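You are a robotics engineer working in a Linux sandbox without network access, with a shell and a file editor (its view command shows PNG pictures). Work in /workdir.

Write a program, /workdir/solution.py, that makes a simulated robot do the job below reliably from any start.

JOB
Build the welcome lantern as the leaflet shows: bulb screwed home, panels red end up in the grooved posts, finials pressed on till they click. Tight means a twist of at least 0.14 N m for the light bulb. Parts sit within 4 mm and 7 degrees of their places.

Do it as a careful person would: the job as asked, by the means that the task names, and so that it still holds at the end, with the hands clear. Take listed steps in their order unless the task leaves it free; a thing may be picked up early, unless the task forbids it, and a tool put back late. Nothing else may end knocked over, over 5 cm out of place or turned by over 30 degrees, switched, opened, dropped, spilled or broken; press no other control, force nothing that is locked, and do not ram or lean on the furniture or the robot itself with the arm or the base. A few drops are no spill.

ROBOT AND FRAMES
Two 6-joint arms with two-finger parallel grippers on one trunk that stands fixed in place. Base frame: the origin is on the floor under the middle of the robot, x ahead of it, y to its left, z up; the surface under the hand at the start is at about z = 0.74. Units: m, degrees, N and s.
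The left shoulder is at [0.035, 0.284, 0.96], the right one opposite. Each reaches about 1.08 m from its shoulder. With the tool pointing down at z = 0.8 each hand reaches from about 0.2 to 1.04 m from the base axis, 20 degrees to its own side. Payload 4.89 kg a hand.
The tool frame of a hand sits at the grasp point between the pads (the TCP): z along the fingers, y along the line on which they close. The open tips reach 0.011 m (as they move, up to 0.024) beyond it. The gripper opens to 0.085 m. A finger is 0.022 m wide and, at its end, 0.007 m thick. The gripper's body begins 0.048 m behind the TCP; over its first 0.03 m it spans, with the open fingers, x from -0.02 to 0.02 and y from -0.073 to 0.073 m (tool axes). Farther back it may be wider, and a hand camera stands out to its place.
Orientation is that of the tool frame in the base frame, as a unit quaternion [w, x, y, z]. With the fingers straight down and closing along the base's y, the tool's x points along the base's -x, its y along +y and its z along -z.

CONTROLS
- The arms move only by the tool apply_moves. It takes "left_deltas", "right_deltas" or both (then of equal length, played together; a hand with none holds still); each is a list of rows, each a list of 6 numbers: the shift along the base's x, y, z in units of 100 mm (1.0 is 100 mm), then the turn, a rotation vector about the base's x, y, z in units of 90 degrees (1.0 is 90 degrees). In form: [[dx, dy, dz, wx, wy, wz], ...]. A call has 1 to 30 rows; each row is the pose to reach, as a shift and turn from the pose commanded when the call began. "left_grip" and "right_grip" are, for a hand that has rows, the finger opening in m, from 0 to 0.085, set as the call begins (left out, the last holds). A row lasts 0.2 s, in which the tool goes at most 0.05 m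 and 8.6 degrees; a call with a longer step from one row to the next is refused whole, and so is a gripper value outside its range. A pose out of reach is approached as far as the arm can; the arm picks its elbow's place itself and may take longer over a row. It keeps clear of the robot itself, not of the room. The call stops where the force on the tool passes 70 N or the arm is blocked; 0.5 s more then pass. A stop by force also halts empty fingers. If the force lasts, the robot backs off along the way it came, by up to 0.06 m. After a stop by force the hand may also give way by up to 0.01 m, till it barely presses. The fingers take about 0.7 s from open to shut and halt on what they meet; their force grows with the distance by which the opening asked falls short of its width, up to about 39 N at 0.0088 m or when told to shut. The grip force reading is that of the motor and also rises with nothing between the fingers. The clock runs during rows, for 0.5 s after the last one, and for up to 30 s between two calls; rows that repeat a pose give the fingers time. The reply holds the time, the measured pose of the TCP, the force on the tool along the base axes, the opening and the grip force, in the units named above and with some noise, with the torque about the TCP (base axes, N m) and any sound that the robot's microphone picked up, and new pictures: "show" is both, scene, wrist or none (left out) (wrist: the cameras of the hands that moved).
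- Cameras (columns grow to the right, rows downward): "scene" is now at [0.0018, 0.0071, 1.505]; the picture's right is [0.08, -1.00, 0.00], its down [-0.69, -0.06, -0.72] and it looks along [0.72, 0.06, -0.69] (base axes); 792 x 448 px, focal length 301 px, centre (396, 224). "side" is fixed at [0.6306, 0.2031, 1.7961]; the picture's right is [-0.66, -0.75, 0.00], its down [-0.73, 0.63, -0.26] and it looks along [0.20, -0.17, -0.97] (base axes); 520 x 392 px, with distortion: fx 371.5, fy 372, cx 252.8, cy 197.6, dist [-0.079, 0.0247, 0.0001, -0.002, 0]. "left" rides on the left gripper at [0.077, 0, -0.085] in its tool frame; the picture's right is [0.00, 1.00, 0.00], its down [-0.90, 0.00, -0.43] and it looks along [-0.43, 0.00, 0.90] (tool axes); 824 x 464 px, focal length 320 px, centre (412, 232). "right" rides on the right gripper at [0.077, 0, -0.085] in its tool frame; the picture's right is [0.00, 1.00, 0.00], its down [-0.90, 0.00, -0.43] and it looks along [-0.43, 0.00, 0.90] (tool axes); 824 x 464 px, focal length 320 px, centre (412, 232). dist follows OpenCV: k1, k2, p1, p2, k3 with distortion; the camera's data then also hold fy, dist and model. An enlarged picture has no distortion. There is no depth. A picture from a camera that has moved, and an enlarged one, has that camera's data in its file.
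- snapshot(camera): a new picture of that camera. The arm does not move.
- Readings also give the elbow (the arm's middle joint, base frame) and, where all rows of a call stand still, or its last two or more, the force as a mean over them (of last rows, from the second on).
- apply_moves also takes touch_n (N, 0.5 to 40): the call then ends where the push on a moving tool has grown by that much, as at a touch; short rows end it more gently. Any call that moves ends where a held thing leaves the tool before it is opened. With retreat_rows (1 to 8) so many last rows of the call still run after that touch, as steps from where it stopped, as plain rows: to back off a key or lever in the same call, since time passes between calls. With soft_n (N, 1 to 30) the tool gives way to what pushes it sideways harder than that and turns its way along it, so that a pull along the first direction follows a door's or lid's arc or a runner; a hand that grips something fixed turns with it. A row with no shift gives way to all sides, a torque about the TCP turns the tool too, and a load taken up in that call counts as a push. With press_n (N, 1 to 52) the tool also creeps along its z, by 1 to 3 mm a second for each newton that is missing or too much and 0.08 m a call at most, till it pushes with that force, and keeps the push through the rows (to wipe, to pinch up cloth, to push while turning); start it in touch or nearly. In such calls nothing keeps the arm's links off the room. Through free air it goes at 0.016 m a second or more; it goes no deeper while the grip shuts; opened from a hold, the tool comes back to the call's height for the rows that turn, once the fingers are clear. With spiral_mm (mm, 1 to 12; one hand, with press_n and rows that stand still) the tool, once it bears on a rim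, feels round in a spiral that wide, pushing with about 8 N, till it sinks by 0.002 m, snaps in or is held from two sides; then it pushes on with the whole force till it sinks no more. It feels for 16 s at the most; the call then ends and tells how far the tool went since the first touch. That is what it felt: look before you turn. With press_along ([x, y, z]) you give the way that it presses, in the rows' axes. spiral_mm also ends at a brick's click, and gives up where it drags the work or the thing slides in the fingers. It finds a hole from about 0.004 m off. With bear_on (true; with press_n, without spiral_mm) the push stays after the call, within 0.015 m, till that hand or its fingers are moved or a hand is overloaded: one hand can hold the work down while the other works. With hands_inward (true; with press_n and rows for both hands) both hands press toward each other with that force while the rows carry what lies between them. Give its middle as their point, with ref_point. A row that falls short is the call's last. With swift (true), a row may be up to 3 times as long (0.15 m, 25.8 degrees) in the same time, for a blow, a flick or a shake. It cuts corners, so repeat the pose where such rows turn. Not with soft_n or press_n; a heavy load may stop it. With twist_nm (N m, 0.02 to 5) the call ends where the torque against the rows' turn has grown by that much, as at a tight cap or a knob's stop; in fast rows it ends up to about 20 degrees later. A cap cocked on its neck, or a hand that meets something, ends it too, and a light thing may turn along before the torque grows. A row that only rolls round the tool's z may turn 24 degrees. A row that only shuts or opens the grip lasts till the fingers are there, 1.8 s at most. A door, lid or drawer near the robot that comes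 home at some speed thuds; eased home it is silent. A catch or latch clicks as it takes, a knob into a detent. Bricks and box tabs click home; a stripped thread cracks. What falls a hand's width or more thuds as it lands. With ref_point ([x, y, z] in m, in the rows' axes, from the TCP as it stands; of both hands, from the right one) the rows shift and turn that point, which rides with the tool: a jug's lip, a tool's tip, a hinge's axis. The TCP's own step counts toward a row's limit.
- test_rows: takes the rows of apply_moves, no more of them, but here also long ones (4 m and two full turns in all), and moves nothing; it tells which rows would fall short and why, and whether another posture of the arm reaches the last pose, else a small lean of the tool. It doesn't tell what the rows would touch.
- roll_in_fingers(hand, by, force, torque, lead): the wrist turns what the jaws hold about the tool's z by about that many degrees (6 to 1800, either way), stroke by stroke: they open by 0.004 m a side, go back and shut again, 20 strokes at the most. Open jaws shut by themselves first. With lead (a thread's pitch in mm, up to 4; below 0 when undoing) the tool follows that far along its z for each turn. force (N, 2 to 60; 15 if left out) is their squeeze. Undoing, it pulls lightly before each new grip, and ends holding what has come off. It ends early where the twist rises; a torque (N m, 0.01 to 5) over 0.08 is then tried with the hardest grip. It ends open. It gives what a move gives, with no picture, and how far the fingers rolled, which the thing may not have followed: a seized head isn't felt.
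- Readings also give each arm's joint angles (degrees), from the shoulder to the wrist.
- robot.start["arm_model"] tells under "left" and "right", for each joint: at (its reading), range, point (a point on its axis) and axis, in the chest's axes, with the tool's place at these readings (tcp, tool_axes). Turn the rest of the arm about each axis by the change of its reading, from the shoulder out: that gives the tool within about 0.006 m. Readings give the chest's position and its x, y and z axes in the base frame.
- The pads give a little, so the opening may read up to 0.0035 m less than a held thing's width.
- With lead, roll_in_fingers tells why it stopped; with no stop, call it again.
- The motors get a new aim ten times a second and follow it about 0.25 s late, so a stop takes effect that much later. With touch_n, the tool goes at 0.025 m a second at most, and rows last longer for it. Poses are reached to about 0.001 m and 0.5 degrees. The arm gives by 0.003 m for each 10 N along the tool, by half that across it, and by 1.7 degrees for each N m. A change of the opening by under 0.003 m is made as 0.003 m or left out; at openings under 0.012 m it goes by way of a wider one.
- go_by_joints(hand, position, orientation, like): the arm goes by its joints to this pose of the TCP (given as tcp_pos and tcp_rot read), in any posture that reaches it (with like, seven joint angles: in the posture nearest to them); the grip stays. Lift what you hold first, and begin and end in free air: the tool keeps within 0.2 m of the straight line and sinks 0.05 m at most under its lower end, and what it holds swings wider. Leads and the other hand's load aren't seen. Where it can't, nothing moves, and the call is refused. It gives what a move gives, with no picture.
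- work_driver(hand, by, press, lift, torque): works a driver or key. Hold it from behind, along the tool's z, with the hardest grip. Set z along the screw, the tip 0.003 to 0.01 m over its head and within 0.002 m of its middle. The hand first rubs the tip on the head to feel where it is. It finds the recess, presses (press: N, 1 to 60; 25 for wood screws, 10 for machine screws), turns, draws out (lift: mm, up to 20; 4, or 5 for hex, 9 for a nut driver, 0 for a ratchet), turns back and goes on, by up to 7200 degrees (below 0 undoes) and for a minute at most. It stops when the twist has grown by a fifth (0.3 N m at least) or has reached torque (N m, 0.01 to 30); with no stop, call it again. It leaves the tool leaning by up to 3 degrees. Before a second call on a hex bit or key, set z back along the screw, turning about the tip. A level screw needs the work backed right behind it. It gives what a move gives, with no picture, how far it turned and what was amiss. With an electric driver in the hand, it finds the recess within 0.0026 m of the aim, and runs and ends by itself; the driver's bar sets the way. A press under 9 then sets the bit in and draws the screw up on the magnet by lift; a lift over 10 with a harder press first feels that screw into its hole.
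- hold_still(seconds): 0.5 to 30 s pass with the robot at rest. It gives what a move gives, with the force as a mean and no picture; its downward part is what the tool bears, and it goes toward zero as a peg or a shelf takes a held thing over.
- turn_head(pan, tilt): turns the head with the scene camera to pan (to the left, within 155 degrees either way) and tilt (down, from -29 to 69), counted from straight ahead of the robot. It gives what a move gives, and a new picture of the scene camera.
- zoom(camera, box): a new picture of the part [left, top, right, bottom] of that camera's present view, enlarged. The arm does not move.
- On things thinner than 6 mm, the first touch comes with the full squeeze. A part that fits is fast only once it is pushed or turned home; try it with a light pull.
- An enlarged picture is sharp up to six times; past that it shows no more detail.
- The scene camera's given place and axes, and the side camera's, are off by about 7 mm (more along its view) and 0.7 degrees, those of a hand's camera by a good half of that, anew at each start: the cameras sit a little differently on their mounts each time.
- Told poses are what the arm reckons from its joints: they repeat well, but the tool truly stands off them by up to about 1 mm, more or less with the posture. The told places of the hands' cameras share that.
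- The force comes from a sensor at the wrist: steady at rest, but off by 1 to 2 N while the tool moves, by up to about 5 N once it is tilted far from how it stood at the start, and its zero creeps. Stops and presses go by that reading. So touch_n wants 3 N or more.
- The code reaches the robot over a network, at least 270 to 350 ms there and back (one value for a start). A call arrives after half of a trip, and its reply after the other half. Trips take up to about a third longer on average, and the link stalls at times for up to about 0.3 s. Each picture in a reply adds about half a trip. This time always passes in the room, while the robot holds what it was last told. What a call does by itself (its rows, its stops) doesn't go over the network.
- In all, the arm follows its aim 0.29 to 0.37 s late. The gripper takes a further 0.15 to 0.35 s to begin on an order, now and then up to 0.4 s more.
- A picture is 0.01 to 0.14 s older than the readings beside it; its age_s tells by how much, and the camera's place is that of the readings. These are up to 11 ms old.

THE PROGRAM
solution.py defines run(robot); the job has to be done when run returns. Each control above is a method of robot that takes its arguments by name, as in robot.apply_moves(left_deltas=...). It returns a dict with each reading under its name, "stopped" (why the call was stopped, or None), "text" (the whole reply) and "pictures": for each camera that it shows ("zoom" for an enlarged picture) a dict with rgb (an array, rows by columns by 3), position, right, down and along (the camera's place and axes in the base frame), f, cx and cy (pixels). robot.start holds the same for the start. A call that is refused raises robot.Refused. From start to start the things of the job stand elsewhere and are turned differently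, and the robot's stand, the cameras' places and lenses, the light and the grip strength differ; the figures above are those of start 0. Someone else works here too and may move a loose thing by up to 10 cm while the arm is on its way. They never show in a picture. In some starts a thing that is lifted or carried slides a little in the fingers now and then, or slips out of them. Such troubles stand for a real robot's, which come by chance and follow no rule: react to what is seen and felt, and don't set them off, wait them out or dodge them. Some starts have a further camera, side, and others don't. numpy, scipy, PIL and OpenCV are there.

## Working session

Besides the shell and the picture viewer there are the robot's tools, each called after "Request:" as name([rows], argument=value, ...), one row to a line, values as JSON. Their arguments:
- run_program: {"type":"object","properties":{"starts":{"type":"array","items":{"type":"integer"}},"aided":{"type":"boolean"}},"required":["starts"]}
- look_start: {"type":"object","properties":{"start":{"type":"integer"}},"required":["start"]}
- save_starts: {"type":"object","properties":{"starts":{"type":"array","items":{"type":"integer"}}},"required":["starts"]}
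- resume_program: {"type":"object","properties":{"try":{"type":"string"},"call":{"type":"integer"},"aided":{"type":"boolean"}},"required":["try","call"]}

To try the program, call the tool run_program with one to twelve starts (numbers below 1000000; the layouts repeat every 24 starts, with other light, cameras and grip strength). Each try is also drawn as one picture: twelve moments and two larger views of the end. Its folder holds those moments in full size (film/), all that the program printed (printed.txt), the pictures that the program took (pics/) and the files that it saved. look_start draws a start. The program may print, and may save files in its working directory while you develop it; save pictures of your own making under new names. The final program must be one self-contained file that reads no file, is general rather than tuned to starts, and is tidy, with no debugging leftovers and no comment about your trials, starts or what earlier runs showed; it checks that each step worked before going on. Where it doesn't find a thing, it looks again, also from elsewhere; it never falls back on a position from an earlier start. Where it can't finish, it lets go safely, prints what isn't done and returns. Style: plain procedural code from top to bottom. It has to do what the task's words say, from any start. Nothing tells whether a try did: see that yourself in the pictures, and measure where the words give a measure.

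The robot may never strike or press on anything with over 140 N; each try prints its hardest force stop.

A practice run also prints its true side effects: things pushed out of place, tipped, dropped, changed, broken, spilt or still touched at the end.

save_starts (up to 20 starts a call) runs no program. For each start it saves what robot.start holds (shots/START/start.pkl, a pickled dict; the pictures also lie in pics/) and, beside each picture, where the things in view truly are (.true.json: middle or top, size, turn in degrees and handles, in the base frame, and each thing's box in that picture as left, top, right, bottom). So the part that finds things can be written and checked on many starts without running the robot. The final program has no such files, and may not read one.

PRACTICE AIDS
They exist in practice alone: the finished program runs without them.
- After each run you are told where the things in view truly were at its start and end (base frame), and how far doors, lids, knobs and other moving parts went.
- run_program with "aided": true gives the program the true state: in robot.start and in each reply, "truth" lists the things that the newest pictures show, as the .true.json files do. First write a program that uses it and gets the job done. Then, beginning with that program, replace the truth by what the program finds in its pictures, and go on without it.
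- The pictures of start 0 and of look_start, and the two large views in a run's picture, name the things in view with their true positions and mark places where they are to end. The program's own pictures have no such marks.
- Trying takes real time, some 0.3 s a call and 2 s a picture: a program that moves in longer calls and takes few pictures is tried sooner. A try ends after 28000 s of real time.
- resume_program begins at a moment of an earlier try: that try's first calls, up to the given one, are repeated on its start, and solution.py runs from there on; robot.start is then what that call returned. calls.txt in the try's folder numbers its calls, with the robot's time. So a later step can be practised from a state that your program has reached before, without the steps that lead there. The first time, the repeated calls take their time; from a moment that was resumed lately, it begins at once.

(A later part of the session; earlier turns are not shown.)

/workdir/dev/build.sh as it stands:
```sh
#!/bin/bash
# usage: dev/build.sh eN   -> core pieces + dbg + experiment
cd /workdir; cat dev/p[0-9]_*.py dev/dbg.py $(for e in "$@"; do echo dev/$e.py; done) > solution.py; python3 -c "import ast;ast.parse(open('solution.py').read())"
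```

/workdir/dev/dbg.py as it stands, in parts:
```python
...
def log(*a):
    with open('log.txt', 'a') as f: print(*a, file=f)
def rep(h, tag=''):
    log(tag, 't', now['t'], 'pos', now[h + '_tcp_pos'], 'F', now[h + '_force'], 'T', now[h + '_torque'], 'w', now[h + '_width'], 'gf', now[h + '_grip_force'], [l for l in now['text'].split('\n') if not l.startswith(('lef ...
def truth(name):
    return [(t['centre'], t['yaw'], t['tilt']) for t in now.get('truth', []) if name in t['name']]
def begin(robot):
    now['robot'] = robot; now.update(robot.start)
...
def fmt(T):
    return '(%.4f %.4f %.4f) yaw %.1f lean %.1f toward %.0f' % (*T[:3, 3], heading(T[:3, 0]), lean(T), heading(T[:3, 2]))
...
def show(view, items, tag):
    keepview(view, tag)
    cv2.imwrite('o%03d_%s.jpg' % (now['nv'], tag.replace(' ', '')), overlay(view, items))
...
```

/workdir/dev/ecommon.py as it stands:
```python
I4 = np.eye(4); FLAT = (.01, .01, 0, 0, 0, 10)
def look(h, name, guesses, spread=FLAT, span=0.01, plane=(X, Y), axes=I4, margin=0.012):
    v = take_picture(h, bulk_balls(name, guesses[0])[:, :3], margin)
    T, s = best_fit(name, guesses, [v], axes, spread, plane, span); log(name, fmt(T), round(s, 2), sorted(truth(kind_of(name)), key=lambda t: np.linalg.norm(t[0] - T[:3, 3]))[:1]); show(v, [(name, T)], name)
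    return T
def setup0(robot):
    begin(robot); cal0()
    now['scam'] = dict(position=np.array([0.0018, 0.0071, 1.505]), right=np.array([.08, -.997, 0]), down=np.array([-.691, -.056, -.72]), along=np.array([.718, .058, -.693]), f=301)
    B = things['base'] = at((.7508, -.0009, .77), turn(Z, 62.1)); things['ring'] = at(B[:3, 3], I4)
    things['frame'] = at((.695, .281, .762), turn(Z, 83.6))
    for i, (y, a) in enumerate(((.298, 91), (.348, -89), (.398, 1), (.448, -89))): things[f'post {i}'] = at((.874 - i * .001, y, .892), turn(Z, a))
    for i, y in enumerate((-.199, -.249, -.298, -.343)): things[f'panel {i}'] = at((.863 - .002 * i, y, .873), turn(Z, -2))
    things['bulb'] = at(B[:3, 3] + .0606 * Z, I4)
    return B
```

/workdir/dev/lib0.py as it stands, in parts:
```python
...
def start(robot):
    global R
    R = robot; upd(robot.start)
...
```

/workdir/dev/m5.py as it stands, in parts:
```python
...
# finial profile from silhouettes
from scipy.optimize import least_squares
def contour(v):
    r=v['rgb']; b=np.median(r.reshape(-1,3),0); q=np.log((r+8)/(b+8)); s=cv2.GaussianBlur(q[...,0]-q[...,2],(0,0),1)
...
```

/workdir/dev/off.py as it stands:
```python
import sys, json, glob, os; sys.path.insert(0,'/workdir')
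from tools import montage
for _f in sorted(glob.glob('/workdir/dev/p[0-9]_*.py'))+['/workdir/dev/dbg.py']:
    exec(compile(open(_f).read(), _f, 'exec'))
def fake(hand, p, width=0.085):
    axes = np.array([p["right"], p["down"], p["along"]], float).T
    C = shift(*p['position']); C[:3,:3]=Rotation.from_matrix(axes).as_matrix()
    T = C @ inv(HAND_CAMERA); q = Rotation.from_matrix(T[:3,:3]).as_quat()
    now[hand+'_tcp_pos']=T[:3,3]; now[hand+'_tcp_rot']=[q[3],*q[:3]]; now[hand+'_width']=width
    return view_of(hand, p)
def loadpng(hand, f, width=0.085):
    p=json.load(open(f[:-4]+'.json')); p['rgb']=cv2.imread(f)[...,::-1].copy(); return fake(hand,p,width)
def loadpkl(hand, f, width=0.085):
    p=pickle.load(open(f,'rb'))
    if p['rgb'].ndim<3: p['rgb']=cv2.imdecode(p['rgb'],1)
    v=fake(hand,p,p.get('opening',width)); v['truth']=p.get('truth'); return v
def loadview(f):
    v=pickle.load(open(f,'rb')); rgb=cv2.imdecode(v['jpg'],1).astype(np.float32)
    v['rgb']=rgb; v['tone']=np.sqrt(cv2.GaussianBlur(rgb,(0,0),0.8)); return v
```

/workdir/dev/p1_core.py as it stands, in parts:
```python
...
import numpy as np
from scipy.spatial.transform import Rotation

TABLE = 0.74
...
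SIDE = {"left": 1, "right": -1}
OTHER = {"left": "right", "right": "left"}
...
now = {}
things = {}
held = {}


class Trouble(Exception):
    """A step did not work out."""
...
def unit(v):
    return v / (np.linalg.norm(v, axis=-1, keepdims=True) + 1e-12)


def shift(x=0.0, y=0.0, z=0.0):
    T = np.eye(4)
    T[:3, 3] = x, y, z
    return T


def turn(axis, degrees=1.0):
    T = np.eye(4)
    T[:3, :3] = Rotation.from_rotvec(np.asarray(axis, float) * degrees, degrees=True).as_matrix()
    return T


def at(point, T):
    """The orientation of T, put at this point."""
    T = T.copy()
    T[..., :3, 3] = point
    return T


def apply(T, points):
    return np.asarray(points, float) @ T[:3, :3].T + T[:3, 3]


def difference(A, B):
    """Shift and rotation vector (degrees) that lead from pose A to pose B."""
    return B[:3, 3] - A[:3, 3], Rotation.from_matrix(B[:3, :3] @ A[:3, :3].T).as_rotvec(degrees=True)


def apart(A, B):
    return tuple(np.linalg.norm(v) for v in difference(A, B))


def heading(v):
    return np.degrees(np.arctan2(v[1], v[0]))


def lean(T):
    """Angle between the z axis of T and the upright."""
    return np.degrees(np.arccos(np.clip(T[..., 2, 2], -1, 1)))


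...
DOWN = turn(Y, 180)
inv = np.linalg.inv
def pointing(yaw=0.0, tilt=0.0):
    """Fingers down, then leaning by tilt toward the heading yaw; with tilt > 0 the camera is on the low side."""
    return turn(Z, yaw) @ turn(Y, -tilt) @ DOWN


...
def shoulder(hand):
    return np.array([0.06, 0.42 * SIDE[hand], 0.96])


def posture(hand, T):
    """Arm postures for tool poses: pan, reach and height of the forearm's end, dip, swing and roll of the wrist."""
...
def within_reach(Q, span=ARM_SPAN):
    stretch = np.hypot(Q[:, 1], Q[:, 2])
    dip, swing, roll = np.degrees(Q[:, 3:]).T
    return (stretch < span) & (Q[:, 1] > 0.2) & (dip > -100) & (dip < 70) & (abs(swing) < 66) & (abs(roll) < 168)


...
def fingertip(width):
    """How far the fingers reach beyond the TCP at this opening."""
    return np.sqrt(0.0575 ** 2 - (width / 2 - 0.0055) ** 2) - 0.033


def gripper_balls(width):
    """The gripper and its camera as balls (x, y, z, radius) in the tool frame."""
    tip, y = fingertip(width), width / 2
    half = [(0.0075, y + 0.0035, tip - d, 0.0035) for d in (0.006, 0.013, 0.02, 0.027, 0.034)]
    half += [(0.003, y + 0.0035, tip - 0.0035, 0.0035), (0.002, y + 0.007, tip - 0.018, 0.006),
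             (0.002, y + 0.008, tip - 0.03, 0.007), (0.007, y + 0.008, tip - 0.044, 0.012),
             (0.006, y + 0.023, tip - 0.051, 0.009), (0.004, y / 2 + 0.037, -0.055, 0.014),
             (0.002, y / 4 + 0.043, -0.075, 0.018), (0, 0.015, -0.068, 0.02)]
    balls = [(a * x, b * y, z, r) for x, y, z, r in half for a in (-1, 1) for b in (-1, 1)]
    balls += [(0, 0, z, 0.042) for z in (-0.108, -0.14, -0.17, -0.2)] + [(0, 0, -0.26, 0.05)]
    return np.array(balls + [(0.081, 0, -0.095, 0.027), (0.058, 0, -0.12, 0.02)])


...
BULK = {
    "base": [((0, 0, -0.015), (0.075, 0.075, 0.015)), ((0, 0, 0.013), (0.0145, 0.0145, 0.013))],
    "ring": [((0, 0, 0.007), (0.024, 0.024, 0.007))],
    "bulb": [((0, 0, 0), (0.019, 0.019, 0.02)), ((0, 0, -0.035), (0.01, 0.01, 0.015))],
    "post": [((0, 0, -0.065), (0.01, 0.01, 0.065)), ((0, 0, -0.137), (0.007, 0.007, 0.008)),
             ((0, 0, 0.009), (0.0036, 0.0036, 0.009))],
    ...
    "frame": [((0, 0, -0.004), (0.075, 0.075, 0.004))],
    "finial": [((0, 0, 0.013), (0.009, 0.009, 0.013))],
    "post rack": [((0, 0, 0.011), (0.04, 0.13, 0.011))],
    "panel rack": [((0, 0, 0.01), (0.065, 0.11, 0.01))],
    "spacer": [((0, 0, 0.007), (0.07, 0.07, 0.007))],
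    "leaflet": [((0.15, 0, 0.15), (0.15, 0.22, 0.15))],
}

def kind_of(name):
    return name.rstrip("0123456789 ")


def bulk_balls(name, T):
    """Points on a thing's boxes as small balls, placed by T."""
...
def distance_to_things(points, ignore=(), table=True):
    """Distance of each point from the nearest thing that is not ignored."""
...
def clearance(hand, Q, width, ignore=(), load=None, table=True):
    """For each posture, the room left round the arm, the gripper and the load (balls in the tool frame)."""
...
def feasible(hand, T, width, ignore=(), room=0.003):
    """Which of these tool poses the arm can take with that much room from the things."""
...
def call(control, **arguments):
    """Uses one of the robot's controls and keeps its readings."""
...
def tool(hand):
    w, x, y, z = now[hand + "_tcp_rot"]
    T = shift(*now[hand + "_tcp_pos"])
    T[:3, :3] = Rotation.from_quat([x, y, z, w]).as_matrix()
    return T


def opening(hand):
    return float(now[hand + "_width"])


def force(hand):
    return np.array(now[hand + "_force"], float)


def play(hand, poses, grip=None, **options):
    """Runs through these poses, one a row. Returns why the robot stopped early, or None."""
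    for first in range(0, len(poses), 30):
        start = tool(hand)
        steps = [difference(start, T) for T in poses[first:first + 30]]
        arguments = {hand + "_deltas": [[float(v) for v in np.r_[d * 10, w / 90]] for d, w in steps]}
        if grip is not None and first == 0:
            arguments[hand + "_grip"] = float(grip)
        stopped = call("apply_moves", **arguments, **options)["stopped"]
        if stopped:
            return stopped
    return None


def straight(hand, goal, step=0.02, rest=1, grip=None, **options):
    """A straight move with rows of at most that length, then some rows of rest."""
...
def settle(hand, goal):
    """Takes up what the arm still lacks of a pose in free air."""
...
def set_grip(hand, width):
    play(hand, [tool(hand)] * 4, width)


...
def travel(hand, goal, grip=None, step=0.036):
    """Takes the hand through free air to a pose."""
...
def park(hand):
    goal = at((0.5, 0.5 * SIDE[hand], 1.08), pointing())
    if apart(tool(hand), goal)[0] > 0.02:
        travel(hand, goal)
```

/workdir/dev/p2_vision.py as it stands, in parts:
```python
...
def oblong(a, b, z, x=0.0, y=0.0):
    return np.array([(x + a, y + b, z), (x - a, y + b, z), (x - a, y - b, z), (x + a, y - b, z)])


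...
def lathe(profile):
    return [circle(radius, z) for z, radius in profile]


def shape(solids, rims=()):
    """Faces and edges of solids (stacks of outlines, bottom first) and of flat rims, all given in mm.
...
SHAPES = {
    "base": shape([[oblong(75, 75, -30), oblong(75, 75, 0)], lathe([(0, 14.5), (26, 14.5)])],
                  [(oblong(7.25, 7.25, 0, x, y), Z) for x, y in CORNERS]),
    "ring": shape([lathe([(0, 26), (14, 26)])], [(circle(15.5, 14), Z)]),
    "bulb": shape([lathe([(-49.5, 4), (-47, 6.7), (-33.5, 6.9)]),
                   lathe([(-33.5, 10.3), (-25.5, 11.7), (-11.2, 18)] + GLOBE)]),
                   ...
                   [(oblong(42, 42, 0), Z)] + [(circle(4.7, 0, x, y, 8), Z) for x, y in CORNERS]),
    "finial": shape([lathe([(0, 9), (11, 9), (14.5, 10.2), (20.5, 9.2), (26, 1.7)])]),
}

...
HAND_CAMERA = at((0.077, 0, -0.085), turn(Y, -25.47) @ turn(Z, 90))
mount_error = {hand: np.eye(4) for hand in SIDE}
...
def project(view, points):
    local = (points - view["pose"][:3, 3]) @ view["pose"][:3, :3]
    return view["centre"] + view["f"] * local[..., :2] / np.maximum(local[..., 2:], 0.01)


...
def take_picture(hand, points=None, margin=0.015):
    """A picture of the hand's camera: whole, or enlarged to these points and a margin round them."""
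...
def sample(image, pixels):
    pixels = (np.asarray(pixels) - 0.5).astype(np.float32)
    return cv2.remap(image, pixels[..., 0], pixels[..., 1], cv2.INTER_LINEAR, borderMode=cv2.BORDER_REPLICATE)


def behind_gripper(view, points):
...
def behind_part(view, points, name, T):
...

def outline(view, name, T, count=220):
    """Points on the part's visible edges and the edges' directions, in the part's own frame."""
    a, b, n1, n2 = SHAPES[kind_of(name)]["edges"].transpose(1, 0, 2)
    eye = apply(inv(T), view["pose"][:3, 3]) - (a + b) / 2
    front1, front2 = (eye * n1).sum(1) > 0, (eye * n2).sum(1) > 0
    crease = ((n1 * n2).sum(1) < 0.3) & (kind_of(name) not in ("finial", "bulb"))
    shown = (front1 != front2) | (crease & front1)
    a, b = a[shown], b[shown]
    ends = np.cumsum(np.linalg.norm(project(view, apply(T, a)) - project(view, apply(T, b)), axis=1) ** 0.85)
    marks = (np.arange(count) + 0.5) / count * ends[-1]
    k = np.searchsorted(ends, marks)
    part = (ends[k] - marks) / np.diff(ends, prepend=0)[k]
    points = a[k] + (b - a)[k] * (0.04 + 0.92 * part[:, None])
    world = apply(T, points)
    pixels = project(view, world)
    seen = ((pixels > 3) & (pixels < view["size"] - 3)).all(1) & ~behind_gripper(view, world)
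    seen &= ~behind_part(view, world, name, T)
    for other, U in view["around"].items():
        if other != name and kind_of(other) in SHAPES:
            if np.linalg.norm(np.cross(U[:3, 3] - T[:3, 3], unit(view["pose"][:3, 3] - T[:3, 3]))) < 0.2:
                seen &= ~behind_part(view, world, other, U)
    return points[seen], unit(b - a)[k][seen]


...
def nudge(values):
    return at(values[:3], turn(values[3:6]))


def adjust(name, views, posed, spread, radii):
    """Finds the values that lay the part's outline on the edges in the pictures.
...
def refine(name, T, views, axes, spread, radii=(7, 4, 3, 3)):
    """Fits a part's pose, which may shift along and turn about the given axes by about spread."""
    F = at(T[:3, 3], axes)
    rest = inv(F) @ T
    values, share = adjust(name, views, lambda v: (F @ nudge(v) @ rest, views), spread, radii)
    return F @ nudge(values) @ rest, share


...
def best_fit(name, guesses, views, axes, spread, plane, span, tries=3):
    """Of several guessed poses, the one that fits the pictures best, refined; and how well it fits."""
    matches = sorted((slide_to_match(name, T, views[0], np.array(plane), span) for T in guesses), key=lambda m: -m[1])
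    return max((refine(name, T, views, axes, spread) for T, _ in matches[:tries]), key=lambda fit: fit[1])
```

View /workdir/pics/m_a.png

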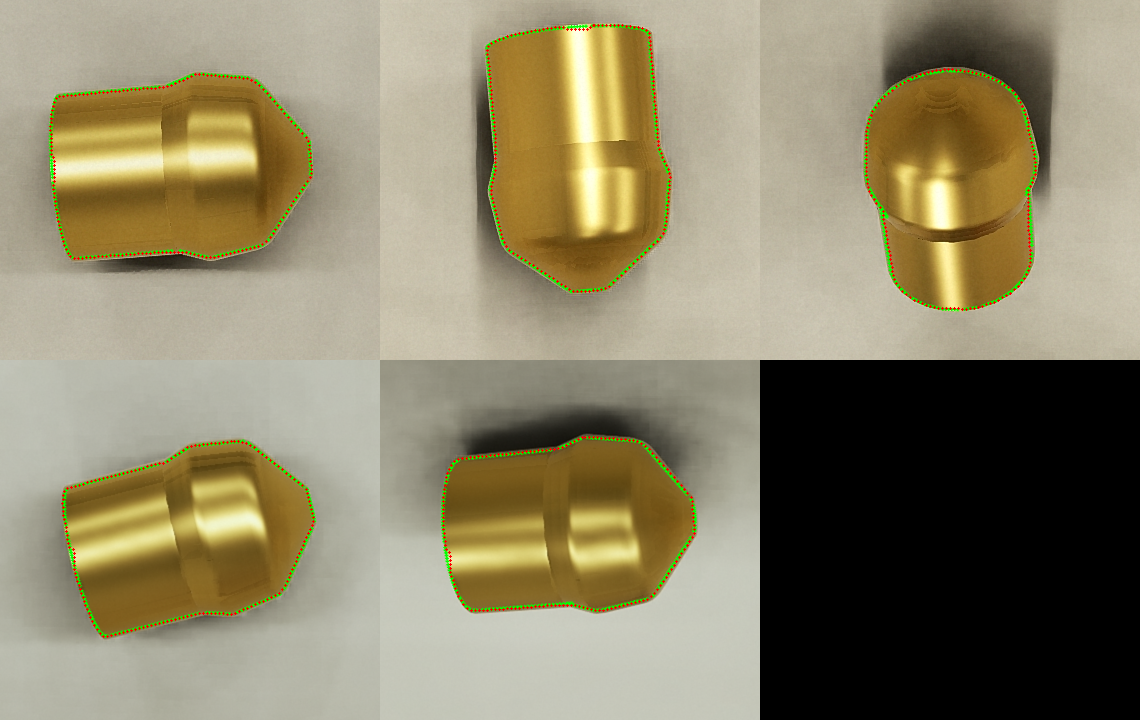

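```bash
cd /workdir
python3 - <<'EOF'
s=open('dev/p1_core.py').read()
s=s.replace('''    "finial": [((0, 0, 0.013), (0.009, 0.009, 0.013))],
    "post rack": [((0, 0, 0.011), (0.04, 0.13, 0.011))],
    "panel rack": [((0, 0, 0.01), (0.065, 0.11, 0.01))],
    "spacer": [((0, 0, 0.007), (0.07, 0.07, 0.007))],
    "leaflet": [((0.15, 0, 0.15), (0.15, 0.22, 0.15))],''','''    "finial": [((0, 0, 0.012), (0.0085, 0.0085, 0.012))],
    "post rack": [((0, 0, 0.011), (0.035, 0.125, 0.011))],
    "panel rack": [((0, 0, 0.01), (0.06, 0.1, 0.01))],
    "spacer": [((0, 0, 0.006), (0.07, 0.07, 0.006))],
    "leaflet": [((0.1, 0, 0.15), (0.1, 0.21, 0.15))],''')
s=s.replace('''things = {}
held = {}
''','''things = {}
mounted = {}
held = {}
''')
s=s.replace('''        stopped = call("apply_moves", **arguments, **options)["stopped"]
        if stopped:
''','''        stopped = call("apply_moves", **arguments, **options)["stopped"]
        if hand in held and ("left the tool" in (stopped or "") or opening(hand) < WIDTH[kind_of(held[hand][0])] - 0.009):
            raise Trouble(f"the {kind_of(held.pop(hand)[0])} slipped out of the fingers")
        if stopped:
''')
s=s.replace('''def kind_of(name):''','''WIDTH = {"base": 0.029, "ring": 0.052, "bulb": 0.041, "post": 0.02, "panel": 0.004, "frame": 0.033, "finial": 0.0185}


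def kind_of(name):''')
open('dev/p1_core.py','w').write(s)
s=open('dev/p2_vision.py').read()
s=s.replace('''    "finial": shape([lathe([(0, 9), (11, 9), (14.5, 10.2), (20.5, 9.2), (26, 1.7)])]),
''','''    "finial": shape([lathe([(0, 8.4), (11, 8.4), (14.2, 9.35), (20, 8.45), (25.1, 1.9)])]),
    "post rack": shape([[oblong(35, 125, 0), oblong(35, 125, 22)]]),
    "panel rack": shape([[oblong(60, 100, 0), oblong(60, 100, 20)]]),
    "leaflet": shape([[oblong(0.5, 210, 2), oblong(0.5, 210, 302)]]),
''')
open('dev/p2_vision.py','w').write(s)
EOF
cat > dev/p3_looking.py <<'EOF'


# ---------------------------------------------------------------- looking at one thing

UPRIGHT = np.eye(4)
# How each kind rests on a level top, at heading zero.
RESTING = {
    "base": [shift(z=0.03)],
    "ring": [UPRIGHT, shift(-0.007, 0, 0.026) @ turn(Y, 90)],
    "bulb": [shift(z=0.0205) @ turn(Y, 72)],
    "post": [shift(0.065, 0, 0.01) @ turn(Y, 90)],
    "panel": [shift(0.064, 0, 0.002) @ turn(Y, 90) @ turn(Z, 90)],
    "frame": [shift(z=0.008)],
    "finial": [shift(-0.012, 0, 0.0083) @ turn(Y, 84), UPRIGHT],
}


def extent(name, T):
    return bulk_balls(name, T)[:, :3]


def middle(name, T):
    return apply(T, BULK[kind_of(name)][0][0])


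def viewpoints(hand, point, distance, tilts=(-13, 10, 30)):
    """Tool poses from which the hand's camera has a free sight of the point."""
    back = shift(0.233 * distance - 0.077, 0, 0.085 - 0.972 * distance)
    poses = np.array([at(point, pointing(yaw, tilt)) @ back for tilt in tilts for yaw in range(-165, 180, 30)])
    poses = poses[feasible(hand, poses, 0.085, room=0.03)]
    sight = point + unit((poses @ HAND_CAMERA)[:, None, :3, 3] - point) * np.arange(0.04, 0.2, 0.008)[:, None]
    return poses[distance_to_things(sight, table=False).min(1) > 0.004]


def new_viewpoint(hand, point, distance, views, tilts=(-13, 10, 30)):
    """A viewpoint close at hand that adds most to the views taken so far."""
    def merit(T):
        eye = (T @ HAND_CAMERA)[:3, 3]
        change = [min(np.linalg.norm(unit(eye - point) - unit(v["told"][:3, 3] - point)), 0.6)
                  + min(apart(T, v["tool"])[1], 90) / 250 for v in views]
        return min(change, default=-lean(T @ DOWN) / 100) - apart(T, tool(hand))[1] / 600

    for stretch in (1, 1.3, 1.7):
        poses = viewpoints(hand, point, distance * stretch, tilts)
        if len(poses):
            return max(poses, key=merit)
    raise Trouble("there is no place to look from")


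def look_from_elsewhere(hand, name, T, views, margin=0.015):
    points = extent(name, T)
    travel(hand, new_viewpoint(hand, middle(name, T), 0.2 + np.ptp(points, axis=0).max() / 2, views))
    return take_picture(hand, points, margin)


def calibrate(hand):
    """Finds how the hand's camera really sits on its mount, from pictures of the base."""
    park(OTHER[hand])
    views, B = [], things["base"]
    for k in range(7):
        views.append(look_from_elsewhere(hand, "base", B, views, 0.02))
        seen, share = best_fit("base", [turn_about(B, a) for a in (-6, 0, 6)], views[-1:], UPRIGHT,
                               (0.02, 0.02, 0.008, 1, 1, 8), (X, Y), 0.025)
        views[-1]["base"] = seen
        note('cal view', hand, views[-1], [("base", seen)], share)
        if share < 0.6:
            raise Trouble("the base is not where it was seen")
        if k < 3:
            continue

        def posed(values):
            error = nudge(values[:6])
            return turn_about(shift(*values[6:8]) @ B, values[8]), [dict(v, pose=v["told"] @ error) for v in views]

        def misses(values):
            T, cameras = posed(values)
            return np.concatenate([(project(c, extent("base", T)) - project(v, extent("base", v["base"]))).ravel()
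                                   for c, v in zip(cameras, views)])

        first = least_squares(misses, np.zeros(9), x_scale=[0.005] * 3 + [0.4] * 3 + [0.01, 0.01, 5]).x
        values, share = adjust("base", views, lambda v: posed(first + v), [0.003] * 3 + [0.3] * 3 + [0.003] * 2 + [1],
                               (5, 3, 3))
        log('calibrated', hand, (first + values).round(4), share)
        if share > 0.75:
            mount_error[hand] = nudge((first + values)[:6])
            things["base"] = posed(first + values)[0]
            return
    raise Trouble("the camera could not be calibrated")


def turn_about(T, degrees, point=None):
    """T, turned about the upright through the point (its own origin if none is given)."""
    point = T[:3, 3] if point is None else point
    return shift(*point) @ turn(Z, degrees) @ shift(*-point) @ T


def place_base(B):
    things["base"] = B
    things.update({name: B @ T for name, (_, T) in mounted.items()})


def check_base(hand):
    """Measures the base anew with the hand's camera, from where the hand is."""
    view = take_picture(hand, extent("base", things["base"]), 0.008)
    B, share = refine("base", things["base"], [view], UPRIGHT, (0.003, 0.003, 0, 0, 0, 2))
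    note('check base', hand, view, [("base", B)], share)
    if share < 0.5:
        return False
    place_base(B)
    return True


def groove_marks(view, T):
    """For each of the post's four sides, how much its middle differs from its flanks; nan where it is not seen."""
    marks = []
    eye = view["pose"][:3, 3]
    for side in range(4):
        S = T @ turn(Z, 90 * side)
        strips = [(np.array([(x, 0, 0) for x in (0.0068, 0.0076, 0.0084)]), Z),
                  (np.array([(0.01, 0, z) for z in np.linspace(-0.1, -0.01, 8)]), X)]
        values = []
        for points, normal in strips:
            rows = np.array([apply(S, points + y * Y) for y in (0, -0.0062, 0.0062)])
            pixels = project(view, rows)
            seen = ((pixels > 2) & (pixels < view["size"] - 2)).all((0, 2))
            seen &= ~hidden(view, rows.reshape(-1, 3), "post", T).reshape(3, -1).any(0)
            if unit(eye - rows[0, 0]) @ S[:3, :3] @ normal > 0.3 and seen.sum() > 1:
                centre, left, right = sample(view["tone"], pixels)[:, seen]
                values.append(np.median(np.minimum(np.linalg.norm(centre - left, axis=1), np.linalg.norm(centre - right, axis=1))))
        marks.append(max(values, default=np.nan))
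    return marks


def examine(hand, name):
    """Measures a loose part from where the hand is."""
    kind, T = kind_of(name), things[name]
    view = take_picture(hand, extent(name, T), 0.014)
    guesses, centre = [T], middle(name, T)
    if kind in ("finial", "bulb"):
        spot = shift(*(centre if kind == "finial" else T[:3, 3])[:2], TABLE)
        guesses = [spot @ turn(Z, a) @ R for R in RESTING[kind] for a in range(0, 360 if lean(R) else 1, 12)]
    tilt = 1.5 if kind in ("post", "panel") else 0
    T, share = best_fit(name, guesses, [view], UPRIGHT, (0.004, 0.004, 0, tilt, tilt, 6), (X, Y), 0.012)
    note('examine ' + name, hand, view, [(name, T)], share)
    if share < 0.5:
        raise Trouble(f"the {kind} is not where it was seen")
    things[name] = T


def check_held(hand):
    """Measures how the part sits in the fingers."""
    name, grip = held[hand]
    F = tool(hand)
    T = F @ grip
    view = take_picture(hand, extent(name, T), 0.008)
    pivot = F @ shift(z=0.012)
    guesses = [pivot @ turn(Y, a) @ inv(pivot) @ T for a in (0, -3, 3, -7, 7, -12, 12)]
    seen, share = best_fit(name, guesses, [view], F, (0.003, 0.0005, 0.003, 0.5, 3, 0.7), (F[:3, 0], F[:3, 2]), 0.006)
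    note('held ' + name, hand, view, [(name, seen)], share)
    d, w = difference(inv(F) @ T, inv(F) @ seen); log('    in-hand change', (d * 1000).round(1), w.round(1))
    if share > 0.5:
        held[hand] = (name, inv(F) @ seen)
    return share > 0.5
EOF
cat > dev/p5_handling.py <<'EOF'


# ---------------------------------------------------------------- choosing grips

# For each kind: the point that the pads take, and how far the fingers may reach below it.
GRIP_POINT = {"base": (0, 0, 0.016), "ring": (0, 0, 0.007), "bulb": (0, 0, 0), "post": (0, 0, -0.02),
              "panel": (0, 0, -0.012), "frame": (0, -0.0585, -0.004), "finial": (0, 0, 0.016)}
UNDERREACH = {"base": 0.012, "ring": 0.005, "bulb": 0.013, "post": 0.008, "panel": 0.012, "frame": 0.0032,
              "finial": 0.0078}
# How far a part is lifted to come free, and how high over its place it is lined up.
LIFT = {"post": 0.025, "panel": 0.025}
HOVER = {"ring": 0.031, "bulb": 0.013, "post": 0.02, "panel": 0.135, "frame": 0.023, "finial": 0.015}
STANDOFF = shift(z=-0.045)
SPINS = [turn(Z, a) for a in range(0, 360, 15)]
QUARTERS = [turn(Z, a) for a in range(0, 360, 90)]
# For each place in the lantern, the poses in which a part may sit there, in the base's own frame.
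PLACES = {
    "ring": [SPINS],
    "bulb": [[shift(z=0.068) @ S for S in SPINS]],
    "post": [[Q @ shift(-0.055, -0.055, 0.13)] for Q in QUARTERS],
    "panel": [[Q @ shift(0, -0.055, 0.128) @ S for S in QUARTERS[::2]] for Q in QUARTERS],
    "frame": [[shift(z=0.138) @ Q for Q in QUARTERS]],
    "finial": [[Q @ shift(-0.055, -0.055, 0.138) @ S for S in SPINS] for Q in QUARTERS],
}


def gap_for(name):
    return WIDTH[kind_of(name)] + (0.014 if kind_of(name) in ("finial", "post") else 0.02)


def grips_for(name, T, askew=False):
    """Tool poses that hold the part at T, and a cost for each. With askew it may turn a little in the fingers."""
    kind = kind_of(name)
    tilts = np.arange(-60, 61, 7.5)
    if kind in ("post", "panel", "frame"):
        sides = QUARTERS if kind == "frame" else [UPRIGHT]
        turns = range(0, 360, 90 if kind == "post" else 180)
        offsets = {"post": (0,), "panel": (0, -0.025, 0.025), "frame": (0, -0.018, 0.018)}[kind]
        choices = [(T @ Q @ shift(x) @ at(GRIP_POINT[kind], pointing(yaw, tilt)), abs(x) * 25 + (tilt / 60) ** 2)
                   for Q in sides for x in offsets for yaw in turns for tilt in tilts]
    else:
        point, axis = apply(T, GRIP_POINT[kind]), T[:3, 2]
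        choices = [(at(point, pointing(heading(axis) + yaw, tilt)), 0) for yaw in range(0, 360, 15) for tilt in tilts]
        limit = {"finial": 1.1, "bulb": 0.5}.get(kind, 0.1) if askew else 0.1
        choices = [(G, 2 * abs(G[:3, 1] @ axis)) for G, _ in choices if abs(G[:3, 1] @ axis) < limit]
    grips, costs = map(np.array, zip(*choices))
    lowest = 0.011 * (abs(grips[:, 2, 0]) + abs(grips[:, 2, 2]))
    upward = unit(Z - grips[:, 2:3, 1] * grips[:, :3, 1])
    grips = grips @ shift(z=0.011 - fingertip(WIDTH[kind] - 0.002))
    grips[:, :3, 3] += upward * np.maximum(lowest - UNDERREACH[kind], 0)[:, None]
    return grips, costs


def strain(hand, T):
    """How awkward tool poses are for the arm; infinite where they are out of its reach."""
    Q = posture(hand, T)
    stretch, swing, roll = np.hypot(Q[:, 1], Q[:, 2]), np.degrees(abs(Q[:, 4])), np.degrees(abs(Q[:, 5]))
    tilt = lean(np.reshape(T, (-1, 4, 4)) @ DOWN)
    cost = (tilt / 45) ** 2 + (np.maximum(stretch - 0.76, 0) / 0.045) ** 2 + (swing / 70) ** 4 + (roll / 170) ** 4
    return np.where(within_reach(Q) & (tilt < 62), cost, np.inf)


def crowding(hand, T, width, ignore):
    """A cost for how close the hand comes to things at these poses, open and on its way in."""
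    room = np.minimum(clearance(hand, posture(hand, T), width, ignore, table=False),
                      clearance(hand, posture(hand, T @ shift(z=-0.025)), width, ignore, table=False))
    return np.where(room > 0.0008, (np.maximum(0.009 - room, 0) / 0.004) ** 2, np.inf)


def choose(name, goals, hover, askew=False, hands=tuple(SIDE)):
    """The best hand, grip and goal (its index) for taking a part to one of the goals, given as (pose, cost)."""
    kind, best = kind_of(name), (np.inf, None)
    poses, extra = map(np.array, zip(*goals))
    for hand in hands:
        if hand in held:
            grips, costs, T = tool(hand)[None], np.zeros(1), tool(hand) @ held[hand][1]
        else:
            T = things[name]
            grips, costs = grips_for(name, T, askew)
            costs = costs + strain(hand, grips) + 0.05 * strain(hand, grips @ STANDOFF)
            costs += 0.05 * strain(hand, shift(z=LIFT.get(kind, 0.015)) @ grips)
            costs += [0.15 * min(apart(G, tool(hand))[1] / 20, 1) for G in grips]
            grips, costs = grips[costs < np.inf], costs[costs < np.inf]
            if len(grips):
                costs += crowding(hand, grips, gap_for(name), [name, "spacer"] if kind == "frame" else [name])
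        if not (costs < np.inf).any():
            continue
        ends = (poses[None] @ inv(T) @ grips[:, None]).reshape(-1, 4, 4)
        total = (costs[:, None] + extra).ravel() + (strain(hand, ends) + strain(hand, shift(z=hover) @ ends)) / 2
        order = np.argsort(total)
        for batch in np.array_split(order[:min(np.isfinite(total).sum(), 2000)], 10):
            if len(batch) and total[batch[0]] < best[0]:
                cost = total[batch] + crowding(hand, ends[batch], gap_for(name), [name])
                if cost.min() < best[0]:
                    k = batch[cost.argmin()]
                    best = (cost.min(), (hand, grips[k // len(poses)], k % len(poses)))
    return best[1]


# ---------------------------------------------------------------- picking up and putting down

def pick_up(hand, name, grip):
    """From the standoff: closes the fingers on the part and lifts it."""
    kind = kind_of(name)
    near = grip @ shift(z=-0.02)
    stopped = straight(hand, near, 0.008, touch_n=6)
    settle(hand, near)
    if stopped or straight(hand, grip, 0.004, touch_n=6):
        straight(hand, grip @ STANDOFF)
        raise Trouble(f"the fingers met something on the way to the {kind}")
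    set_grip(hand, 0)
    log('   closed on', name, opening(hand), now[hand + '_grip_force'], force(hand), 'off', (inv(grip) @ tool(hand))[:3, 3].round(4))
    if not -0.006 < opening(hand) - WIDTH[kind] < (0.008 if kind == "finial" else 0.002):
        set_grip(hand, gap_for(name))
        straight(hand, grip @ STANDOFF)
        raise Trouble(f"the fingers did not close on the {kind}")
    T = things.pop(name)
    held[hand] = (name, shift(*(inv(tool(hand)) @ grip)[:3, 3] * [1, 0, 1]) @ inv(grip) @ T)
    straight(hand, shift(z=LIFT.get(kind, 0.015)) @ tool(hand), 0.006)


def take(name, goals, hover, askew=False):
    """Goes to a part, measures it and picks it up. Returns the hand, or None if no grip leads to a goal."""
    plan = choose(name, goals(), hover, askew)
    for _ in range(4):
        if plan is None:
            return None
        hand, grip, _ = plan
        park(OTHER[hand])
        travel(hand, grip @ STANDOFF, gap_for(name))
        examine(hand, name)
        plan = choose(name, goals(), hover, askew)
        if plan and plan[0] == hand and np.less(apart(plan[1], grip), (0.02, 16)).all():
            log('   grip', name, hand, fmt(plan[1] @ DOWN))
            straight(hand, plan[1] @ STANDOFF)
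            pick_up(hand, name, plan[1])
            return hand
    raise Trouble(f"no grip on the {kind_of(name)} could be settled")


def let_go(hand):
    name, grip = held.pop(hand)
    things[name] = tool(hand) @ grip
    set_grip(hand, gap_for(name))
    straight(hand, tool(hand) @ STANDOFF, 0.008)


def lower(hand, goal):
    """Lowers the hand till it touches; returns how far above the goal that is."""
    if tool(hand)[2, 3] - goal[2, 3] > 0.035:
        if straight(hand, shift(z=0.01) @ goal, 0.005, rest=0, touch_n=5):
            return tool(hand)[2, 3] - goal[2, 3]
    straight(hand, shift(z=-0.004) @ goal, 0.002, touch_n=4)
    return tool(hand)[2, 3] - goal[2, 3]


def free_spots(name, near, room):
    """Places on the table with that much room round them, nearest to the given point first."""
    grid = np.array([(x, y, TABLE + 0.01) for x in np.arange(0.58, 0.9, 0.01) for y in np.arange(-0.6, 0.61, 0.01)])
    inland = apply(inv(now["table"]), grid)[:, 0] > 0.05
    grid = grid[inland & (distance_to_things(grid, [name], table=False) > room)]
    return sorted(grid * [1, 1, 0] + TABLE * Z, key=lambda p: np.linalg.norm(p[:2] - near[:2]))


def set_down(hand, goals):
    """Puts what the hand holds at one of the goals."""
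    name = held[hand][0]
    plan = choose(name, goals, 0.015, hands=[hand])
    if plan is None:
        raise Trouble(f"there is no place to put the {kind_of(name)} down")
    P = goals[plan[2]][0]
    travel(hand, shift(z=0.015) @ P @ inv(held[hand][1]), step=0.02 if name == "base" else 0.036)
    left = lower(hand, P @ inv(held[hand][1]))
    log('   set down', name, fmt(P), 'left', round(left, 4))
    let_go(hand)
    things[name] = P


def lay_aside(name, avoid=None):
    """Lays a loose part in an open place near the robot, its top toward the nearer shoulder."""
    kind, T = kind_of(name), things[name]
    rest = RESTING[kind][-1 if kind == "finial" and lean(T) < 30 else 0]
    goals = []
    for hand in SIDE:
        spots = free_spots(name, np.array([0.68, 0.3 * SIDE[hand]]), 0.1 if kind == "post" else 0.06)
        spots = [p for p in spots if avoid is None or np.linalg.norm(p[:2] - avoid[:2]) > 0.17]
        for spot in spots[:1]:
            facing = heading(shoulder(hand) - spot)
            goals += [(shift(*spot) @ turn(Z, facing + a) @ rest, bool(lean(rest)) * (a / 35) ** 2) for a in range(-90, 91, 15)]

    def rolled():
        """The goals, rolled about the part's axis as the part lies now."""
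        T = things.get(name, tool(hand) @ held[hand][1] if hand in held else None)
        angle = heading(T[2, :2]) - heading(rest[2, :2]) if lean(rest) else 0
        return [(P @ turn(Z, -angle), cost) for P, cost in goals]

    hand = take(name, rolled, 0.015, askew=True)
    if hand is None:
        raise Trouble(f"the {kind} is out of reach")
    set_down(hand, rolled())


def free_places(kind):
    taken = {slot for name, (slot, _) in mounted.items() if kind_of(name) == kind}
    return [(slot, T) for slot, poses in enumerate(PLACES[kind]) if slot not in taken for T in poses]


def insert(hand, place):
    """Brings the held part to its place in the lantern and lets it go there."""
    name = held[hand][0]
    kind = kind_of(name)

    def goal():
        return things["base"] @ place @ inv(held[hand][1])

    above = shift(z=HOVER[kind])
    travel(hand, shift(z=0.008) @ above @ goal())
    for attempt in range(4):
        check_base(hand)
        check_held(hand)
        straight(hand, above @ goal(), 0.005)
        settle(hand, above @ goal())
        left = lower(hand, goal())
        log('   lowered', name, 'left', round(left, 4), force(hand))
        if left > {"finial": 0.006}.get(kind, 0.0025):
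            play(hand, [tool(hand)] * 3, press_n=10, spiral_mm=4, press_along=[0, 0, -1])
            left = tool(hand)[2, 3] - goal()[2, 3]
            rep(hand, '   spiral'); log('   after spiral', (tool(hand)[:3, 3] - goal()[:3, 3]).round(4))
        if left < {"finial": 0.006}.get(kind, 0.0025):
            let_go(hand)
            return
        straight(hand, shift(z=0.008) @ above @ goal(), 0.005)
    raise Trouble(f"the {kind} does not go into its place")


def mount(name):
    kind = kind_of(name)
    places = free_places(kind)

    def goals():
        return [(things["base"] @ T, 0) for _, T in places]

    hand = take(name, goals, HOVER[kind])
    if hand is None:
        lay_aside(name, things["base"][:3, 3])
        hand = take(name, goals, HOVER[kind])
    if hand is None:
        raise Trouble(f"no grip takes the {kind} to its place")
    plan = choose(name, goals(), HOVER[kind], hands=[hand])
    if plan is None:
        raise Trouble(f"the {kind} cannot be brought to its place")
    slot, place = places[plan[2]]
    insert(hand, place)
    mounted[name] = (slot, place)
    place_base(things["base"])
    return hand
EOF
python3 - <<'EOF'
s=open('/workdir/dev/p2_vision.py').read()
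s=s.replace('''def outline(view, name, T, count=220):''','''def hidden(view, points, name=None, T=None):
    """Which points lie behind the gripper, the known things, or the named part at T."""
    behind = behind_gripper(view, points)
    eye = view["pose"][:3, 3]
    rays = unit(points - eye)
    for other, U in dict(view["around"], **({name: T} if name else {})).items():
        if kind_of(other) in SHAPES:
            vertices = SHAPES[kind_of(other)]["edges"][:, 0]
            centre = (vertices.max(0) + vertices.min(0)) / 2
            near = np.linalg.norm(np.cross(apply(U, centre) - eye, rays), axis=1)
            near = ~behind & (near < np.linalg.norm(vertices - centre, axis=1).max())
            if near.any():
                behind[near] = behind_part(view, points[near], other, U)
    return behind


def outline(view, name, T, count=220):''')
a=s.index("    seen = ((pixels > 3)"); b=s.index("    return points[seen], unit(b - a)")
s=s[:a]+'''    seen = ((pixels > 3) & (pixels < view["size"] - 3)).all(1) & ~hidden(view, world, name, T)
'''+s[b:]
open('/workdir/dev/p2_vision.py','w').write(s)
s=open('/workdir/dev/p1_core.py').read()
s=s.replace("from scipy.spatial","from scipy.optimize import least_squares\nfrom scipy.spatial")
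open('/workdir/dev/p1_core.py','w').write(s)
EOF
cat >> dev/dbg.py <<'EOF'
def nearest_truth(name, T):
    c = [t for t in now.get('truth') or [] if kind_of(name) in t['name']]
    if not c: return ''
    t = min(c, key=lambda t: np.linalg.norm(np.array(t['centre']) - middle(name, T)))
    return 'truth %s yaw %s tilt %s' % (t['centre'], t['yaw'], t['tilt'])
def note(tag, hand, view, items, share):
    show(view, items, tag)
    log('%3d t%4.0f' % (now['nv'], now['t']), tag, hand, fmt(items[0][1]) if items else '', 'share %.2f' % share, nearest_truth(*items[0]) if items else '')
EOF
cat > dev/e10.py <<'EOF'
def from_truth(robot):
    T = {}
    call('snapshot', camera='scene'); L = list(robot.start['truth'])
    for h in SIDE: travel(h, at((0.74, 0.25 * SIDE[h], 1.15), pointing()))
    for h in SIDE: L += call('snapshot', camera=h)['truth']
    for h in SIDE: park(h)
    L += call('snapshot', camera='scene')['truth']
    seen = []
    for t in L[::-1]:
        if any(s['name'] == t['name'] and np.linalg.norm(np.subtract(s['centre'], t['centre'])) < .01 for s in seen): continue
        seen.append(t); kind = t['name'].split()[-1]; c = np.array(t['centre'])
        n = sum(kind_of(k) == kind for k in things); name = kind + (' %d' % n if kind in ('post', 'panel', 'finial') else '')
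        z = {'base': .77, 'ring': .74, 'post': .892, 'panel': .873, 'frame': .762}.get(kind)
        if z: things[name] = at((c[0], c[1], z), turn(Z, t['yaw']))
        elif kind == 'finial': things[name] = shift(c[0], c[1], TABLE) @ RESTING[kind][int(t['tilt'] < 30)]
        elif kind == 'bulb': things[name] = shift(c[0], c[1], TABLE) @ RESTING[kind][0]
    things['spacer'] = at(things['frame'][:3, 3] - .022 * Z, things['frame'])
    P = np.array(sorted([things['post %d' % k][:3, 3] for k in range(4)], key=lambda p: p[1])); d = unit(P[-1] - P[0])
    things['post rack'] = at((*(P.mean(0) - .025 * d)[:2], TABLE), turn(Z, heading(d) - 90))
    P = np.array([things['panel %d' % k][:3, 3] for k in range(4)])
    things['panel rack'] = at((*P.mean(0)[:2], TABLE), things['panel 0'])
    things['leaflet'] = shift(1.08, 0, TABLE) @ turn(Y, 29); now['table'] = shift(.58, 0, TABLE)
    for k, T in things.items(): log(k, fmt(T))

def screw(h):
    G = at(things['base'][:3, 3] + .072 * Z, pointing(-20 * SIDE[h]))
    travel(h, shift(0, 0, .045) @ G, grip=0.06)
    straight(h, shift(0, 0, .02) @ G); settle(h, shift(0, 0, .02) @ G); straight(h, G, step=0.004, touch_n=5)
    for k in range(4):
        r = call('roll_in_fingers', hand=h, by=600, force=15, torque=0.22, lead=2.8); rep(h, 'rolled')
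        if r['stopped']: break
    straight(h, shift(0, 0, .05) @ tool(h))
    mounted['bulb'] = (0, shift(z=.0606)); place_base(things['base'])

def press(h, name):
    P = things[name]
    G = at(P[:3, 3] + (.025 + .0243) * Z, pointing(-20 * SIDE[h]))
    travel(h, shift(z=.03) @ G, grip=0.0); set_grip(h, 0)
    v = take_picture(h, extent(name, P), .01); T, s = refine(name, shift(z=.003) @ P, [v], UPRIGHT, (.0005, .0005, .004, 3, 3, 0)); note('unpressed', h, v, [(name, T)], s)
    log('   touch at', lower(h, G))
    for n in (10, 18, 26, 34, 42, 50):
        play(h, [tool(h)] * 4, press_n=n); rep(h, '   press %d dz %.4f' % (n, tool(h)[2, 3] - G[2, 3]))
        if 'click' in now['text']: break
    straight(h, shift(z=.008) @ G, .004); log('   touch at', lower(h, G))
    straight(h, shift(z=.03) @ G)
    v = take_picture(h, extent(name, P), .01); T, s = refine(name, P, [v], UPRIGHT, (.0005, .0005, .004, 3, 3, 0)); note('pressed', h, v, [(name, T)], s)

def run(robot):
    begin(robot); from_truth(robot)
    for h in SIDE: calibrate(h)
    B = things['base']
    if max(np.linalg.norm((B[:3, 3] - shoulder(h))[:2]) for h in SIDE) > .79:
        small = {k: things.pop(k) for k in list(things) if kind_of(k) in ('finial', 'ring', 'bulb')}
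        spot = free_spots('base', np.array([.68, 0]), .125)[0]; things.update(small); log('base spot', spot)
        for k, T in small.items():
            if np.linalg.norm((middle(k, T) - spot)[:2]) < .135: lay_aside(k, spot)
        goals = [(at(spot + .03 * Z, B), 0)]
        h = take('base', lambda: goals, .015); set_down(h, goals)
        things['base'] = B = goals[0][0]
        v = look_from_elsewhere(h, 'base', B, []); B, s = best_fit('base', [turn_about(B, a) for a in range(-20, 21, 4)], [v], UPRIGHT, (.01, .01, 0, 0, 0, 5), (X, Y), .012); note('moved base', h, v, [('base', B)], s); things['base'] = B
    for kind in ('ring', 'bulb', 'post', 'panel', 'frame', 'finial'):
        for name in [k for k in things if kind_of(k) == kind]:
            log('=====', name)
            try:
                h = mount(name)
                if kind == 'bulb': screw(h)
                if kind == 'finial': press(h, name)
            except Trouble as e:
                log('TROUBLE', name, e, now['text'][-300:]); print('TROUBLE', name, e)
                for h in SIDE:
                    held.pop(h, None)
                    straight(h, shift(z=.04) @ tool(h), grip=.06); park(h)
                call('zoom', camera='scene', box=[236, 90, 556, 290]); log(truth(kind))
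    for h in SIDE: park(h)
    call('zoom', camera='scene', box=[296, 140, 496, 280])
EOF
dev/build.sh e10 && cat > dev/t2.py <<'EOF'
exec(open('/workdir/dev/off.py').read()); exec(open('/workdir/dev/ecommon.py').read())
import time
class R: start=pickle.load(open('/workdir/shots/0/start.pkl','rb'))
B=setup0(R); things['base']=at((.69,0,.77),B); things['ring']=shift(.634,-.237,.74); things['bulb']=at((.9395, .146, .7605), turn(Z, -58.7) @ turn(Y, 72))
things['finial 0']=shift(.64,-.329,.74)@turn(Z,105)@RESTING['finial'][0]; things['finial 1']=shift(1.037,.008,.74)@turn(Z,105)@RESTING['finial'][0]
for name in list(things):
    if name=='base': continue
    t=time.time(); k=kind_of(name)
    p=choose(name,[(things['base']@T,0) for _,T in free_places(k)],HOVER[k])
    print(name, p and (p[0],fmt(p[1]@DOWN), fmt(things['base']@free_places(k)[p[2]][1]@inv(things[name])@p[1]@DOWN)), round(time.time()-t,2))
EOF
python3 dev/t2.py
```

```text
ring ('right', '(0.6353 -0.2370 0.7643) yaw 0.0 lean 7.5 toward 0', '(0.6913 0.0004 0.7943) yaw 17.1 lean 7.5 toward 17') 0.3
frame ('left', '(0.6885 0.2229 0.7784) yaw -6.4 lean 0.0 toward 174', '(0.6626 -0.0517 0.9244) yaw -27.9 lean 0.0 toward 152') 0.18
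post 0 ('left', '(0.8740 0.2980 0.8884) yaw -89.0 lean 0.0 toward 91', '(0.7643 0.0229 0.8964) yaw -27.9 lean 0.0 toward 152') 0.02
post 1 ('left', '(0.8730 0.3480 0.8884) yaw 91.0 lean 0.0 toward -89', '(0.7643 0.0229 0.8964) yaw -27.9 lean 0.0 toward 152') 0.03
post 2 ('left', '(0.8720 0.3980 0.8884) yaw 91.0 lean 0.0 toward -89', '(0.6671 0.0743 0.8964) yaw -27.9 lean 0.0 toward 152') 0.03
post 3 ('left', '(0.8710 0.4480 0.8884) yaw 91.0 lean 0.0 toward -89', '(0.7643 0.0229 0.8964) yaw -27.9 lean 0.0 toward 152') 0.03
panel 0 ('right', '(0.8630 -0.1990 0.8743) yaw -2.0 lean 0.0 toward 178', '(0.6414 0.0257 0.8993) yaw 62.1 lean 0.0 toward -118') 0.04
panel 1 ('right', '(0.8610 -0.2490 0.8743) yaw -2.0 lean 0.0 toward 178', '(0.6414 0.0257 0.8993) yaw 62.1 lean 0.0 toward -118') 0.04
panel 2 ('right', '(0.8590 -0.2980 0.8743) yaw -2.0 lean 0.0 toward 178', '(0.6414 0.0257 0.8993) yaw 62.1 lean 0.0 toward -118') 0.03
panel 3 ('right', '(0.8570 -0.3430 0.8743) yaw -2.0 lean 0.0 toward 178', '(0.6414 0.0257 0.8993) yaw 62.1 lean 0.0 toward -118') 0.03
bulb None 0.03
finial 0 ('left', '(0.6369 -0.3173 0.7683) yaw -75.0 lean 37.5 toward 105', '(0.6818 0.0836 0.9340) yaw 32.1 lean 46.5 toward 32') 0.05
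finial 1 None 0.02
```

```bash
cd /workdir && python3 - <<'EOF'
s=open('dev/p1_core.py').read()
s=s.replace("half += [(0.003, y + 0.0035, tip - 0.0035, 0.0035), (0.002,","half += [(0.003, y + 0.0035, tip - 0.0035, 0.0035), (0.01, y + 0.001, tip - 0.001, 0.0014),\n             (0.01, y + 0.006, tip - 0.001, 0.0014), (0.002,")
open('dev/p1_core.py','w').write(s)
s=open('dev/p5_handling.py').read()
s=s.replace("cost = total[batch] + crowding(hand, ends[batch], gap_for(name), [name])","cost = total[batch] + crowding(hand, ends[batch], gap_for(name), [name, \"base\"] if kind == \"ring\" else [name])")
open('dev/p5_handling.py','w').write(s)
EOF
python3 dev/t2.py | grep -v -e post -e panel; dev/build.sh e10
```

```text
ring ('right', '(0.6340 -0.2370 0.7631) yaw 0.0 lean 0.0 toward 180', '(0.6900 0.0000 0.7931) yaw 17.1 lean 0.0 toward -163') 0.33
frame ('left', '(0.6885 0.2229 0.7784) yaw -6.4 lean 0.0 toward 174', '(0.6626 -0.0517 0.9244) yaw -27.9 lean 0.0 toward 152') 0.19
bulb None 0.03
finial 0 ('left', '(0.6369 -0.3173 0.7683) yaw -75.0 lean 37.5 toward 105', '(0.6818 0.0836 0.9340) yaw 32.1 lean 46.5 toward 32') 0.05
finial 1 None 0.02
```

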